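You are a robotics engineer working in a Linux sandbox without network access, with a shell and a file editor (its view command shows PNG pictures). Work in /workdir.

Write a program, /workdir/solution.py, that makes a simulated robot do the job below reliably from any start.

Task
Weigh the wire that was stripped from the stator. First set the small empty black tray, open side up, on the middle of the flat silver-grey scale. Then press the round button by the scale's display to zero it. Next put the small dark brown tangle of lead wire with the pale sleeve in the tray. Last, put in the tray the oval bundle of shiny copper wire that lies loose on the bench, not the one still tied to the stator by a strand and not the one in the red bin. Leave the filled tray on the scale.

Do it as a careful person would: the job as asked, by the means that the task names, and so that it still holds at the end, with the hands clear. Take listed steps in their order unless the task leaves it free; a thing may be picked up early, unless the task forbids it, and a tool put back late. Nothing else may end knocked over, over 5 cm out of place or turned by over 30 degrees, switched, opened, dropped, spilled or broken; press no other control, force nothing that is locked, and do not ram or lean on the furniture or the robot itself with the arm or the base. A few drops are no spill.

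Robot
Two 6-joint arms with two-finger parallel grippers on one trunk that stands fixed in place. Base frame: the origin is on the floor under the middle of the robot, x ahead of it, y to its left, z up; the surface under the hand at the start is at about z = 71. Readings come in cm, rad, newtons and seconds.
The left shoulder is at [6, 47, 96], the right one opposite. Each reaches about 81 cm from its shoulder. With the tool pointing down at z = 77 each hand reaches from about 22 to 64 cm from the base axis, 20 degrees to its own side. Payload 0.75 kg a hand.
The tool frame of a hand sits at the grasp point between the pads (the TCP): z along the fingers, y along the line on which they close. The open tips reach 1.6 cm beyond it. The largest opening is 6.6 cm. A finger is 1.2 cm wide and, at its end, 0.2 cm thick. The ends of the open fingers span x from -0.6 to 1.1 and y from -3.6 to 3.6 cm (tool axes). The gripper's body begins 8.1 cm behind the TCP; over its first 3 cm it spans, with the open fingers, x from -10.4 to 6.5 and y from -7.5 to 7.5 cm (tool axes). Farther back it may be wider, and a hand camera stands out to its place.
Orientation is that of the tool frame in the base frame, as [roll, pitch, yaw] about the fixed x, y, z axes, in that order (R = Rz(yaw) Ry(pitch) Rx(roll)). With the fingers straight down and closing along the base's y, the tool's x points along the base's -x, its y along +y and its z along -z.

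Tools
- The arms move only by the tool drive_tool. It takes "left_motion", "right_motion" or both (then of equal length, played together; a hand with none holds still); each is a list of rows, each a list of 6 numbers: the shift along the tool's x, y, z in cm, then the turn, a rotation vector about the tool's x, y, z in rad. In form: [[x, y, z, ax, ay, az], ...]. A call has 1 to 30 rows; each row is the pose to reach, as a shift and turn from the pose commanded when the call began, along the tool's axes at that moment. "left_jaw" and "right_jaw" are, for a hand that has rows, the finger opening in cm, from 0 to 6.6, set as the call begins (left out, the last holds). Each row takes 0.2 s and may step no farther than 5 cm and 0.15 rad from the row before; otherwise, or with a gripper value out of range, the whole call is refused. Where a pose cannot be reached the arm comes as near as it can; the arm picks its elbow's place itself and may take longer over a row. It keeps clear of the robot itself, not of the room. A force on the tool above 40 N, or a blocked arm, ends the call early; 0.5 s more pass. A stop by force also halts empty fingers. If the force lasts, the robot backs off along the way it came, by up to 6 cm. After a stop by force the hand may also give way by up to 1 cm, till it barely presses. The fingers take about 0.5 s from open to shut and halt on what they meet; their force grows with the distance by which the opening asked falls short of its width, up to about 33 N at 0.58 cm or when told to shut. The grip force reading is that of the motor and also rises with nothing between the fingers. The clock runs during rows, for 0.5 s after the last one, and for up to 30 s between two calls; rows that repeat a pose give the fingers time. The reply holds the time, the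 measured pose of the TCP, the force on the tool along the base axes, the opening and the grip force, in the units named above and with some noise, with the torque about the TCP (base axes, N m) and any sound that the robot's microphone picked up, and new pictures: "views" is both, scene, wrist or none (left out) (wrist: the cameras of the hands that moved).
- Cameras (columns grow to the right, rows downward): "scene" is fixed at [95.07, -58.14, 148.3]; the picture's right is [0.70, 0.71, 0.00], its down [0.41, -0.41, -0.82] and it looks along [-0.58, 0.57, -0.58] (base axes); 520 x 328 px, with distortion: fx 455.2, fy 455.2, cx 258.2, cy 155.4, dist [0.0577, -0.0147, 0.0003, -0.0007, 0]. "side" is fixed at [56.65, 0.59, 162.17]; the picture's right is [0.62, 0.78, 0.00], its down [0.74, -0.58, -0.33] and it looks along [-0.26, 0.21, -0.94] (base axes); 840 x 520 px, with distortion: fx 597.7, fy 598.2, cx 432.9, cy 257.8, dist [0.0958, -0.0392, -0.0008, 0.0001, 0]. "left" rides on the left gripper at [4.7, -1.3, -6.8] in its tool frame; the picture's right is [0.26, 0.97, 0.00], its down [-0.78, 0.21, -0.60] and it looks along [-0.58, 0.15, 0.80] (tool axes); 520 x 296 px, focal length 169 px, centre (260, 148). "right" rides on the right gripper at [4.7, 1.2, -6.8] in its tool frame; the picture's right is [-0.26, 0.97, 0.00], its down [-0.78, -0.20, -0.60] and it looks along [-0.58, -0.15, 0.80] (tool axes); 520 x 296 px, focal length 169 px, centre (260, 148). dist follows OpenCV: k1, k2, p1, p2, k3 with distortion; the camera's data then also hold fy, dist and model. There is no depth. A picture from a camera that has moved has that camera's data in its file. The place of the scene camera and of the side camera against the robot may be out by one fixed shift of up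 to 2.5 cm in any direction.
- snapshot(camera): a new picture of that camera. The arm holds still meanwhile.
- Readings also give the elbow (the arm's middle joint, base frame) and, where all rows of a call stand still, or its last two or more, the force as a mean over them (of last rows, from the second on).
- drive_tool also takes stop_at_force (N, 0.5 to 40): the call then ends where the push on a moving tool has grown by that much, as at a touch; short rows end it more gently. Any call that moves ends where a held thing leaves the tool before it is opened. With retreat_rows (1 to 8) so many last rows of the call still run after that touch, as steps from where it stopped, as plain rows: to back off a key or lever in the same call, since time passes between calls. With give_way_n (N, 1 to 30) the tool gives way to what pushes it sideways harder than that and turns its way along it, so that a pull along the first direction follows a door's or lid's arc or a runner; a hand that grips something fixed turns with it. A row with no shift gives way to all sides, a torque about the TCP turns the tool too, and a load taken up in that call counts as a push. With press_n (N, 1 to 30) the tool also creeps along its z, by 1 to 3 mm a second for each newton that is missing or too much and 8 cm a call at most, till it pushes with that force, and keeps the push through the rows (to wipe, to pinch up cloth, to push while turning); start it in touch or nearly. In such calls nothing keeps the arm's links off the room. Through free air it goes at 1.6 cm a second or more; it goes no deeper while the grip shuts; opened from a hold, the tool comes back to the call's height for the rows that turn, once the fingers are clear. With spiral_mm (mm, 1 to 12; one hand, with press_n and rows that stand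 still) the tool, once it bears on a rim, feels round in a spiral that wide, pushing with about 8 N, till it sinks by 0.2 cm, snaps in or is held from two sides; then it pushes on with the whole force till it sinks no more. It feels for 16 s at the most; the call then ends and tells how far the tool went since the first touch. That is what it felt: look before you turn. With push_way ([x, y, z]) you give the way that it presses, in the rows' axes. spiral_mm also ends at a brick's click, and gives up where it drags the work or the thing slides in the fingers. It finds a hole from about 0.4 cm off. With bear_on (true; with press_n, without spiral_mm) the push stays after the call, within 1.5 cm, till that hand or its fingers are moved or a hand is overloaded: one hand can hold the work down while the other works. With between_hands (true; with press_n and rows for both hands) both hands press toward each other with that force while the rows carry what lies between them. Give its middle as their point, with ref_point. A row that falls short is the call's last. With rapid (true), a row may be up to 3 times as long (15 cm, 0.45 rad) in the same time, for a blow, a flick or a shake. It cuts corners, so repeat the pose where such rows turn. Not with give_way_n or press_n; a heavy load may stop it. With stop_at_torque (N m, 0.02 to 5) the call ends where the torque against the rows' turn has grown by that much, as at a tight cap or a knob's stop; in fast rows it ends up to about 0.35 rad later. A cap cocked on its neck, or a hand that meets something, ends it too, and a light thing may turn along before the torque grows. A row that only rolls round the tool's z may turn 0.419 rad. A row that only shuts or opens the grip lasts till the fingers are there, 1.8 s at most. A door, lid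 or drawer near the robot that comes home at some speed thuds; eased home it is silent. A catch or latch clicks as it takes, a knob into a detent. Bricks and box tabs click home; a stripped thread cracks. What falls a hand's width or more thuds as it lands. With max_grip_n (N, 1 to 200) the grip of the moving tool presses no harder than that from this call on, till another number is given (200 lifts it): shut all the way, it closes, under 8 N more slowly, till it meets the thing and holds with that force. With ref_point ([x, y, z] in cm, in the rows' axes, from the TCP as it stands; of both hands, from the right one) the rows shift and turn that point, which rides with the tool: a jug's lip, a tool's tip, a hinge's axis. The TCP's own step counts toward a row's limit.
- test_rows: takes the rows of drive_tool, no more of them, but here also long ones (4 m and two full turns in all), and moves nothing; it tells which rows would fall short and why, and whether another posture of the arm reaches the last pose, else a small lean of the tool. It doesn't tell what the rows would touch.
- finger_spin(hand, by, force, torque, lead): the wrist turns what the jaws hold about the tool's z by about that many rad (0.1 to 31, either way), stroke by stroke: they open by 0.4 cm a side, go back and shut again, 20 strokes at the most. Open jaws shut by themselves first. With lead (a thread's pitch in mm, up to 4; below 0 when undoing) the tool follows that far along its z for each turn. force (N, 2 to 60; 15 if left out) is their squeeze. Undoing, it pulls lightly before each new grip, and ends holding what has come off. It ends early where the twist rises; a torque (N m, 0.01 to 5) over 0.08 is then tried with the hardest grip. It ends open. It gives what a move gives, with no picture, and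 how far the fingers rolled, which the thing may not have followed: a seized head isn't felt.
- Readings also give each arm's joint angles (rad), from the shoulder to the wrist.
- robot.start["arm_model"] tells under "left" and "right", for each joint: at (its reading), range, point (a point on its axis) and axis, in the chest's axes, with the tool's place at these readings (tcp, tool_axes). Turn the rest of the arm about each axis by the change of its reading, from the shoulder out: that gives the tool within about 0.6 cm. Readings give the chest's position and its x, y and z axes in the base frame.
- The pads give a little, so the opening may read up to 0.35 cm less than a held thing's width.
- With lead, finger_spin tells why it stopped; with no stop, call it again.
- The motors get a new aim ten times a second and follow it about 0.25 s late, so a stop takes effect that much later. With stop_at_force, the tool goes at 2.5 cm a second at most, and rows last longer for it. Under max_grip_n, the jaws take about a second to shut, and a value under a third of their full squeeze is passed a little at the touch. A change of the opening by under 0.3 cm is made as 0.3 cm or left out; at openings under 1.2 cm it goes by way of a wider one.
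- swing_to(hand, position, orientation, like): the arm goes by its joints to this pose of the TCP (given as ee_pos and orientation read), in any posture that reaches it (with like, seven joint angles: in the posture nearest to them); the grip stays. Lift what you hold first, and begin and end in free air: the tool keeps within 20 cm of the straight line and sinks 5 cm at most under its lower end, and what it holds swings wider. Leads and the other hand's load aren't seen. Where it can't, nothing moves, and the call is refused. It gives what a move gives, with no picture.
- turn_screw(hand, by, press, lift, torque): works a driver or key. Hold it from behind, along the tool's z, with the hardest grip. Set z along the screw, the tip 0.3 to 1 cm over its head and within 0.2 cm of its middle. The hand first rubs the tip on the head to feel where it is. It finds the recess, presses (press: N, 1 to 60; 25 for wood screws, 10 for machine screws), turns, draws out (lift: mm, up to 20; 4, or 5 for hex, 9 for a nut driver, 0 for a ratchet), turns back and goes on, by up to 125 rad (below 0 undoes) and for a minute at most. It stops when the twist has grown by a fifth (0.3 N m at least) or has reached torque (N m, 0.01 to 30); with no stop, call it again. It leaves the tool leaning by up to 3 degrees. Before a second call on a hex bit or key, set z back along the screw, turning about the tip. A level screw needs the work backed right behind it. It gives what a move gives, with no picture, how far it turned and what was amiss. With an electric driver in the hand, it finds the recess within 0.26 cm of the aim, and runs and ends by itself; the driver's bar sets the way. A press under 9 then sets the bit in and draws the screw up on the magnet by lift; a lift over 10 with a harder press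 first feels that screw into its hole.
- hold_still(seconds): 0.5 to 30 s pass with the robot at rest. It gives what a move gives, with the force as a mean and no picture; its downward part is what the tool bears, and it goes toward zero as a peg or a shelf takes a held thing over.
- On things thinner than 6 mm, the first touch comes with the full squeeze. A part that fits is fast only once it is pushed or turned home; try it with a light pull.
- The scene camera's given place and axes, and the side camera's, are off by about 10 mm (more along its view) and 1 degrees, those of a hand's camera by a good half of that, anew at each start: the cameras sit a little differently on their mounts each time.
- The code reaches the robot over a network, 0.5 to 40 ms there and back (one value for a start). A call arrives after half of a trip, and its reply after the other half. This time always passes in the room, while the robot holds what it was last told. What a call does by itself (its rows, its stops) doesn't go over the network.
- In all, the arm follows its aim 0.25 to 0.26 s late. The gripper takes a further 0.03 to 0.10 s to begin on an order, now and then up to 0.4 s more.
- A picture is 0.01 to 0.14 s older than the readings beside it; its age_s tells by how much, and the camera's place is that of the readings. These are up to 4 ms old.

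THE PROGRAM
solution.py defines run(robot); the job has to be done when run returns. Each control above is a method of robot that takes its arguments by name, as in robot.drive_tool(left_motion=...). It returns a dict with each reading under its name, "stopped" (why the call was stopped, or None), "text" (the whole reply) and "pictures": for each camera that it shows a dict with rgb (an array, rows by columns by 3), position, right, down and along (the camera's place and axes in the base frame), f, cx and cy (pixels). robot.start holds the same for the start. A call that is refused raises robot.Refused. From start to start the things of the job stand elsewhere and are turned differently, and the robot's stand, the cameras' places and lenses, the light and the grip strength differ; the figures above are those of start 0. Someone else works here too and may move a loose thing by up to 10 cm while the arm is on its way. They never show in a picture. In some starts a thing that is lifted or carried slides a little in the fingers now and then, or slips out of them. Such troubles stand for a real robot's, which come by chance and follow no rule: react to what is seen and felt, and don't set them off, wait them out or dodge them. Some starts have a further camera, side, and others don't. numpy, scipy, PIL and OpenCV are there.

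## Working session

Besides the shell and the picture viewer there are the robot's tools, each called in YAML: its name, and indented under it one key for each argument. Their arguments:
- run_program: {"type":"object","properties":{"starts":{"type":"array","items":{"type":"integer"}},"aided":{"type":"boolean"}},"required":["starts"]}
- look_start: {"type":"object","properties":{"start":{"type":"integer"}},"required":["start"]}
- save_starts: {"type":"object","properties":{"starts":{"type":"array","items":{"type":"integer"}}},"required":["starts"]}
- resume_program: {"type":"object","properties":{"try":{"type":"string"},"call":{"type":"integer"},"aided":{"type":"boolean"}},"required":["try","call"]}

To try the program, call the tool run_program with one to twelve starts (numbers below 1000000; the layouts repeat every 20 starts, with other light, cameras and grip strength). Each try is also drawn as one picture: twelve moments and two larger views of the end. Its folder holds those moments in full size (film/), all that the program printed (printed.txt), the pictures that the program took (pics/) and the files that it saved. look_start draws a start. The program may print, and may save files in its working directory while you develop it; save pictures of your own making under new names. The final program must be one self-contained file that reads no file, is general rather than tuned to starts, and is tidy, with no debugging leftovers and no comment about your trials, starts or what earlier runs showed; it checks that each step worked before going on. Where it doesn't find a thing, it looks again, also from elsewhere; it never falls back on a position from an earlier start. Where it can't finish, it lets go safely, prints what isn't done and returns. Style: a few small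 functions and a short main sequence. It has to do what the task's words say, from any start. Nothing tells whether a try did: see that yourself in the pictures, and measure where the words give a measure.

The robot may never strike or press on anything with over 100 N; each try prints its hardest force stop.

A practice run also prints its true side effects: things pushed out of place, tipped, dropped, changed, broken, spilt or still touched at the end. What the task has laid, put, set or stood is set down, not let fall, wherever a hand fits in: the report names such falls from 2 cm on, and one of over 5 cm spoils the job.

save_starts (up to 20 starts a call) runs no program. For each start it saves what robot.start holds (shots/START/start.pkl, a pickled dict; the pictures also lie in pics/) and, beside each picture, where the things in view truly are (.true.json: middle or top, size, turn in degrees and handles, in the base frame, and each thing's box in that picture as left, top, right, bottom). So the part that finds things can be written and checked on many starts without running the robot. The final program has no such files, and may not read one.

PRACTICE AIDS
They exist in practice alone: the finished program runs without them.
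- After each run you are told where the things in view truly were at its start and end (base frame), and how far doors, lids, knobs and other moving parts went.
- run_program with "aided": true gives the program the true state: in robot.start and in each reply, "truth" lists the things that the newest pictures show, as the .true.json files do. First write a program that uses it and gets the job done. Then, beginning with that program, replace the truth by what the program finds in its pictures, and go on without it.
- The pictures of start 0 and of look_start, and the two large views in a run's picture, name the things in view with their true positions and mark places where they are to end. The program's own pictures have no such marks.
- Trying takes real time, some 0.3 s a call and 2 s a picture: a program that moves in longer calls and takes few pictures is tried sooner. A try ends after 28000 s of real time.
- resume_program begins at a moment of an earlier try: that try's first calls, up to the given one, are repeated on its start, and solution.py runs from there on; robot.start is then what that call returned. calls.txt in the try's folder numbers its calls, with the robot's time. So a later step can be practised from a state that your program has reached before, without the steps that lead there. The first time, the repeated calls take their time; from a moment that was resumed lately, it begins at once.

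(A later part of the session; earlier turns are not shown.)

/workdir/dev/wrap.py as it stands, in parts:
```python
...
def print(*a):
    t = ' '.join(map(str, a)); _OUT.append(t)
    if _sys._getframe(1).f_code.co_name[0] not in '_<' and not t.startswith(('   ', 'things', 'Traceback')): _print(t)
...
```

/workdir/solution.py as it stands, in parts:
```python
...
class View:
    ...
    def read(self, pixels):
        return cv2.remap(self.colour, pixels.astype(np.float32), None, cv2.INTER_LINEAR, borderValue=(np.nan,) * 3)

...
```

```bash
cd /workdir && cmp solution.py dev/solution_final.py && echo same && wc -l solution.py && ls runs | grep '^030' && for s in 640001 640003 640004 640016 640020; do echo "== $s"; cat runs/030_start$s/printed.txt; done
```

```text
same
956 solution.py
030_start640001
030_start640003
030_start640004
030_start640006
030_start640008
030_start640009
030_start640010
030_start640011
030_start640014
030_start640016
030_start640017
030_start640020
== 640001
Trouble with 'set the tray on the scale': the grip missed the tray
Done.
== 640003
Trouble with 'set the tray on the scale': the tray isn't seen at its place yet
Done.
== 640004
Trouble with 'set the tray on the scale': the tray isn't seen at its place yet
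Done.
== 640016
Trouble with 'put the bundle in the tray': the bundle isn't seen at its place yet
Done.
== 640020
Trouble with 'set the tray on the scale': the grip missed the tray
Done.
```

View /workdir/runs/030_start640016/film.png

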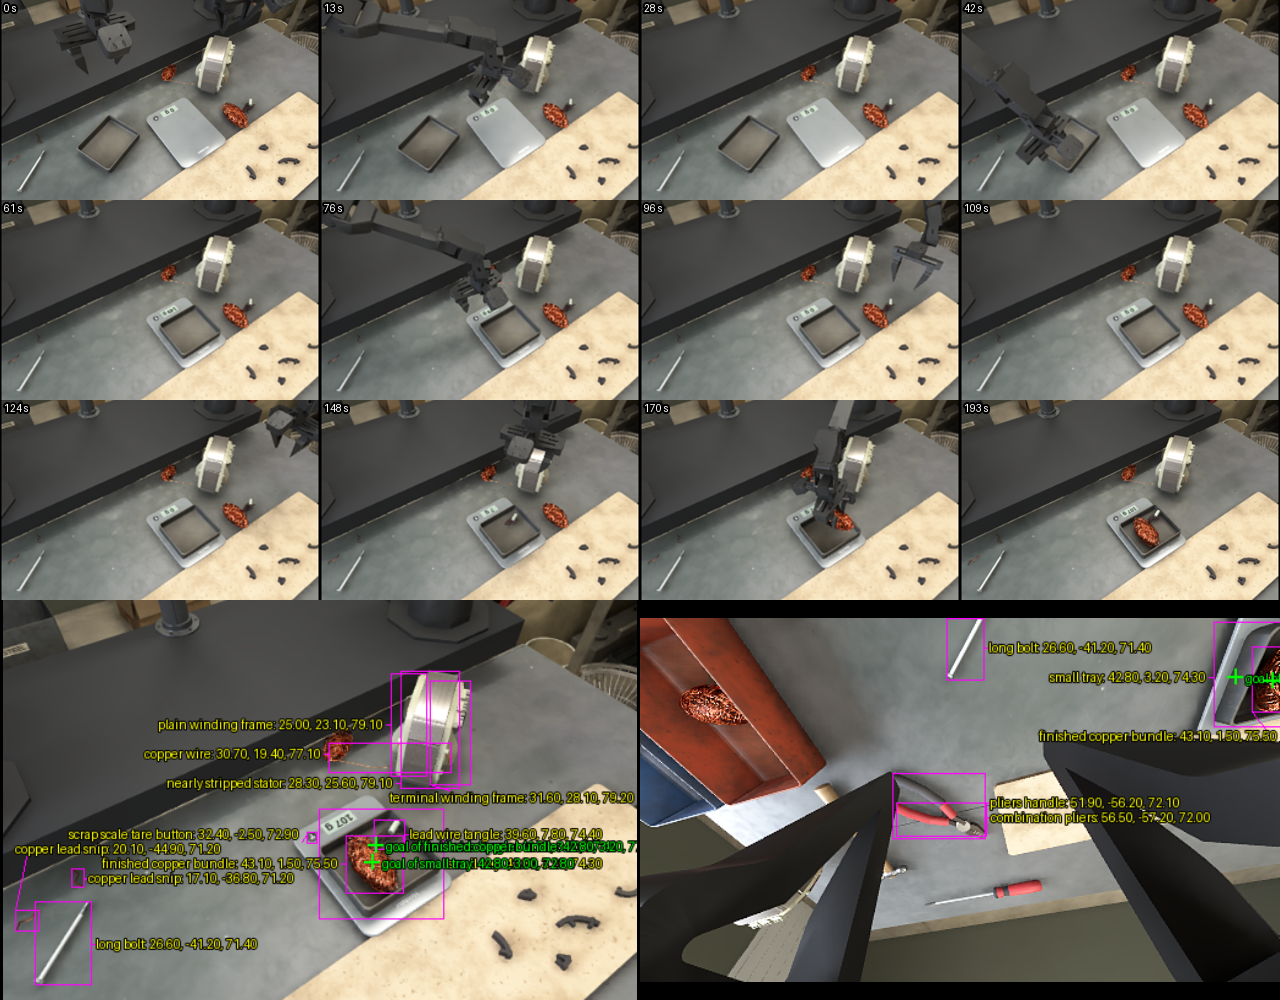

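View /workdir/runs/030_start640003/film.png

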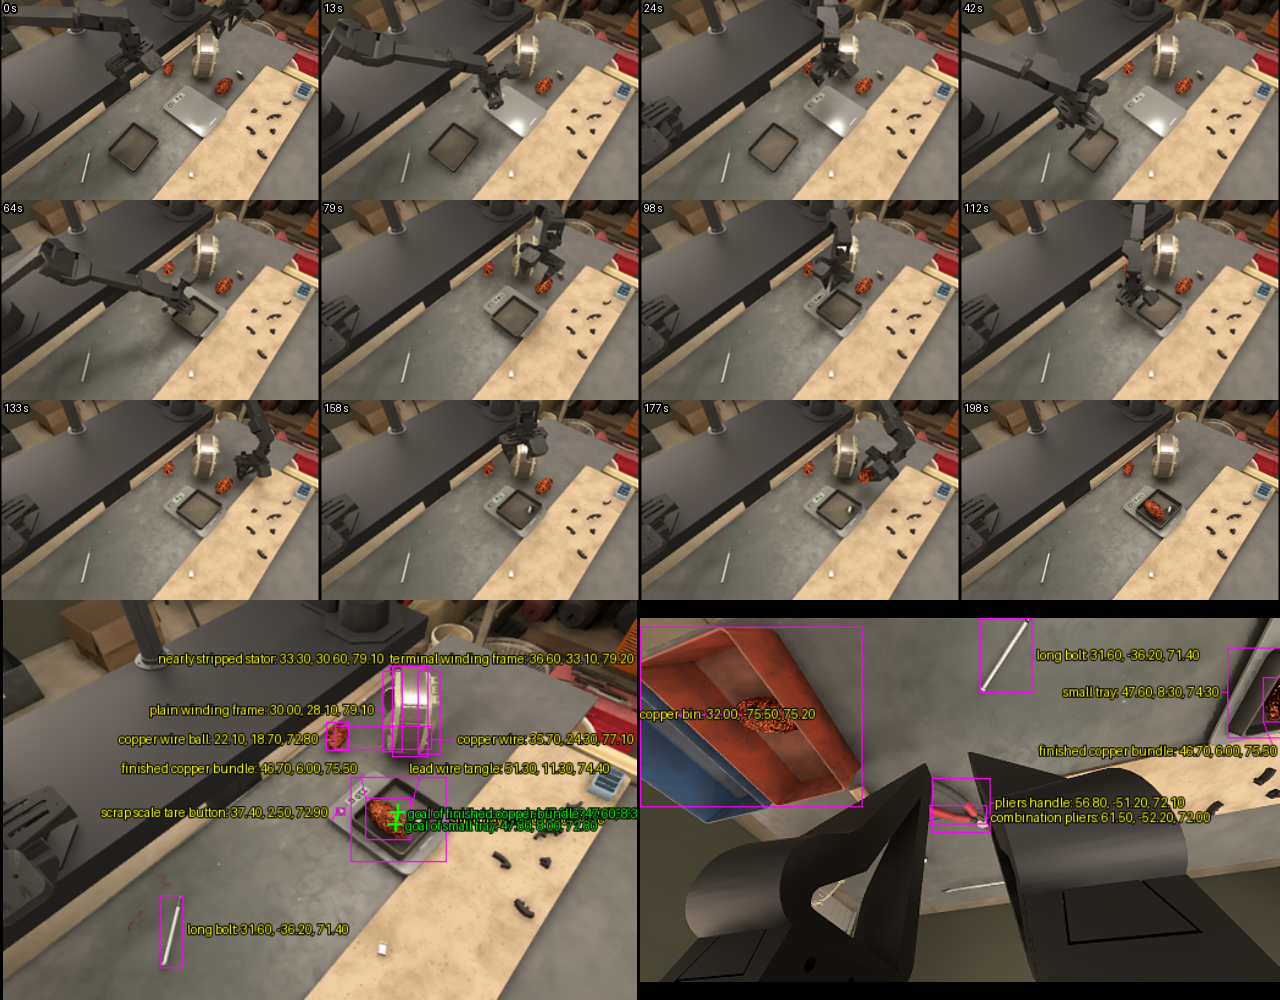

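View /workdir/runs/030_start640001/film.png

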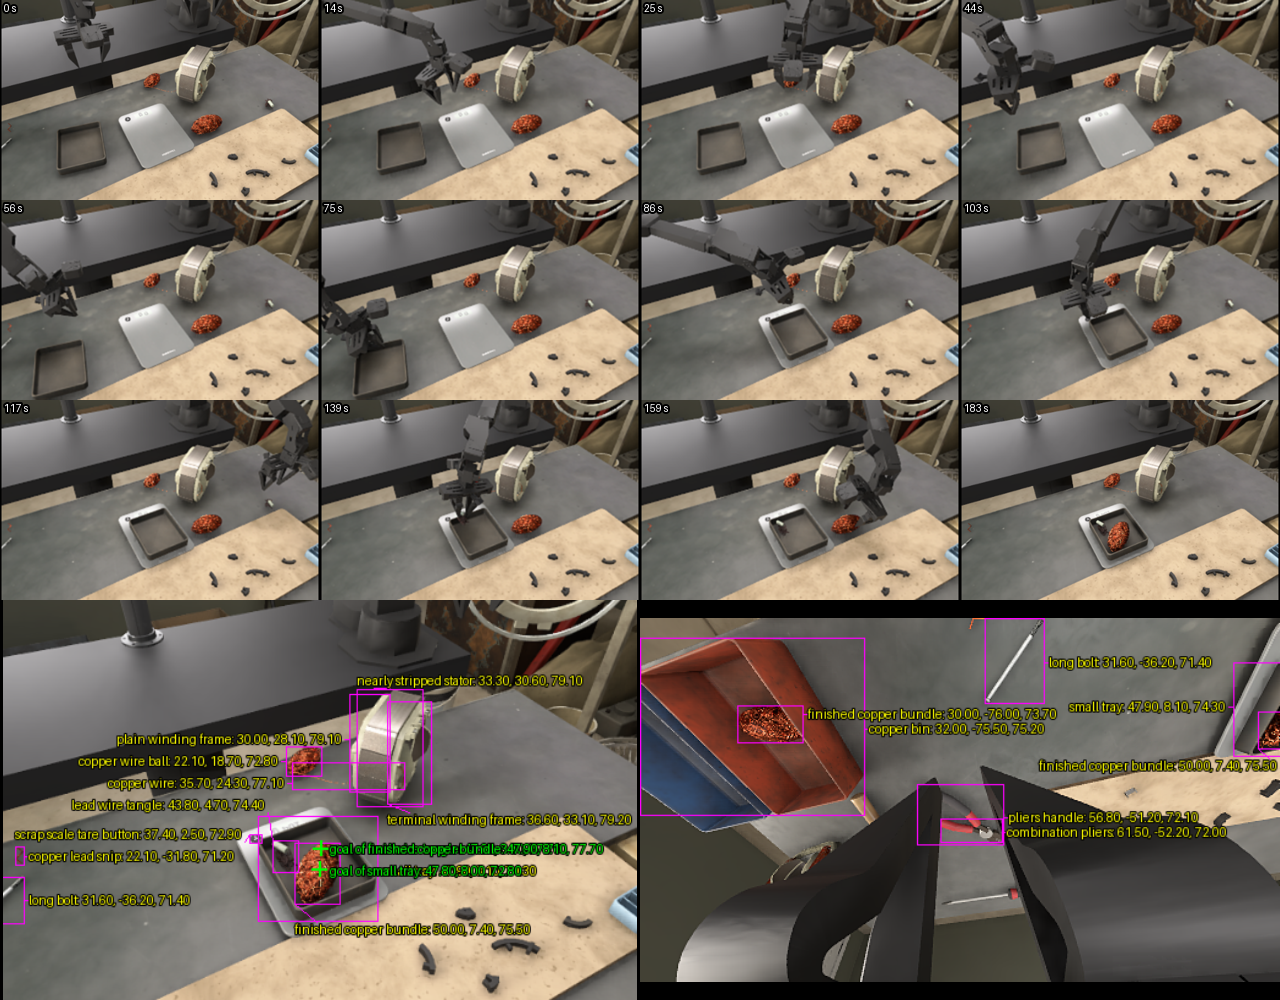

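View /workdir/runs/030_start640020/film.png

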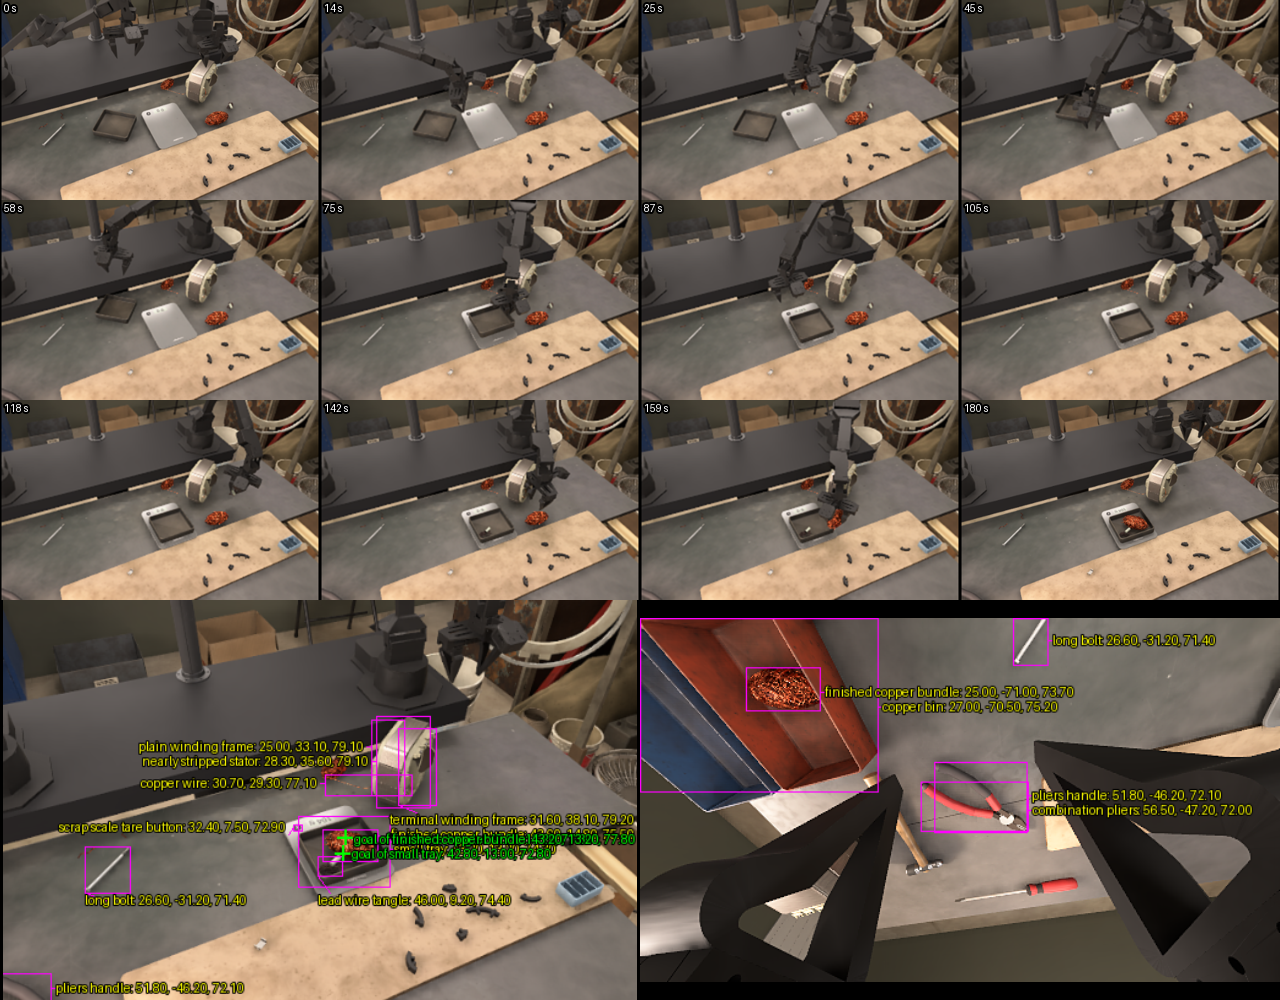

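```bash
cd /workdir && ls runs/030_start640001 runs/030_start640001/pics | head -80; grep -n -i -E "open\(|pickle|truth|\.json|imwrite|start [0-9]|trial|earlier run" solution.py; python3 -c "import ast;ast.parse(open('solution.py').read());print('ok')"; sed -n '/^def run/,$p' solution.py
```

```text
runs/030_start640001:
calls.txt
film
film.png
pics
printed.txt
solution.py

runs/030_start640001/pics:
000_left.json
000_left.png
000_right.json
000_right.png
000_scene.json
000_scene.png
000_side.json
000_side.png
004_scene.json
004_scene.png
006_right.json
006_right.png
009_right.json
009_right.png
013_left.json
013_left.png
016_left.json
016_left.png
018_scene.json
018_scene.png
019_side.json
019_side.png
021_left.json
021_left.png
025_right.json
025_right.png
040_right.json
040_right.png
042_right.json
042_right.png
061_left.json
061_left.png
064_left.json
064_left.png
075_left.json
075_left.png
078_left.json
078_left.png
080_left.json
080_left.png
098_left.json
098_left.png
100_left.json
100_left.png
116_left.json
116_left.png
ok
def run(robot):
    bench = Bench(robot)
    steps = [("find the scale and the stator", survey, bench),
             ("set the tray on the scale", put, bench, "tray"),
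             ("zero the scale", tare, bench),
             ("put the tangle in the tray", put, bench, "tangle"),
             ("put the bundle in the tray", put, bench, "bundle"),
             ("leave the filled tray on the scale", keep, bench, *HOLDS)]
    while steps and persist(*steps[0]):
        del steps[0]
    persist("clear the hands", bench.park, *bench.hands)
    print("Not done: " + "; ".join(step[0] for step in steps) if steps else "Done.")
```

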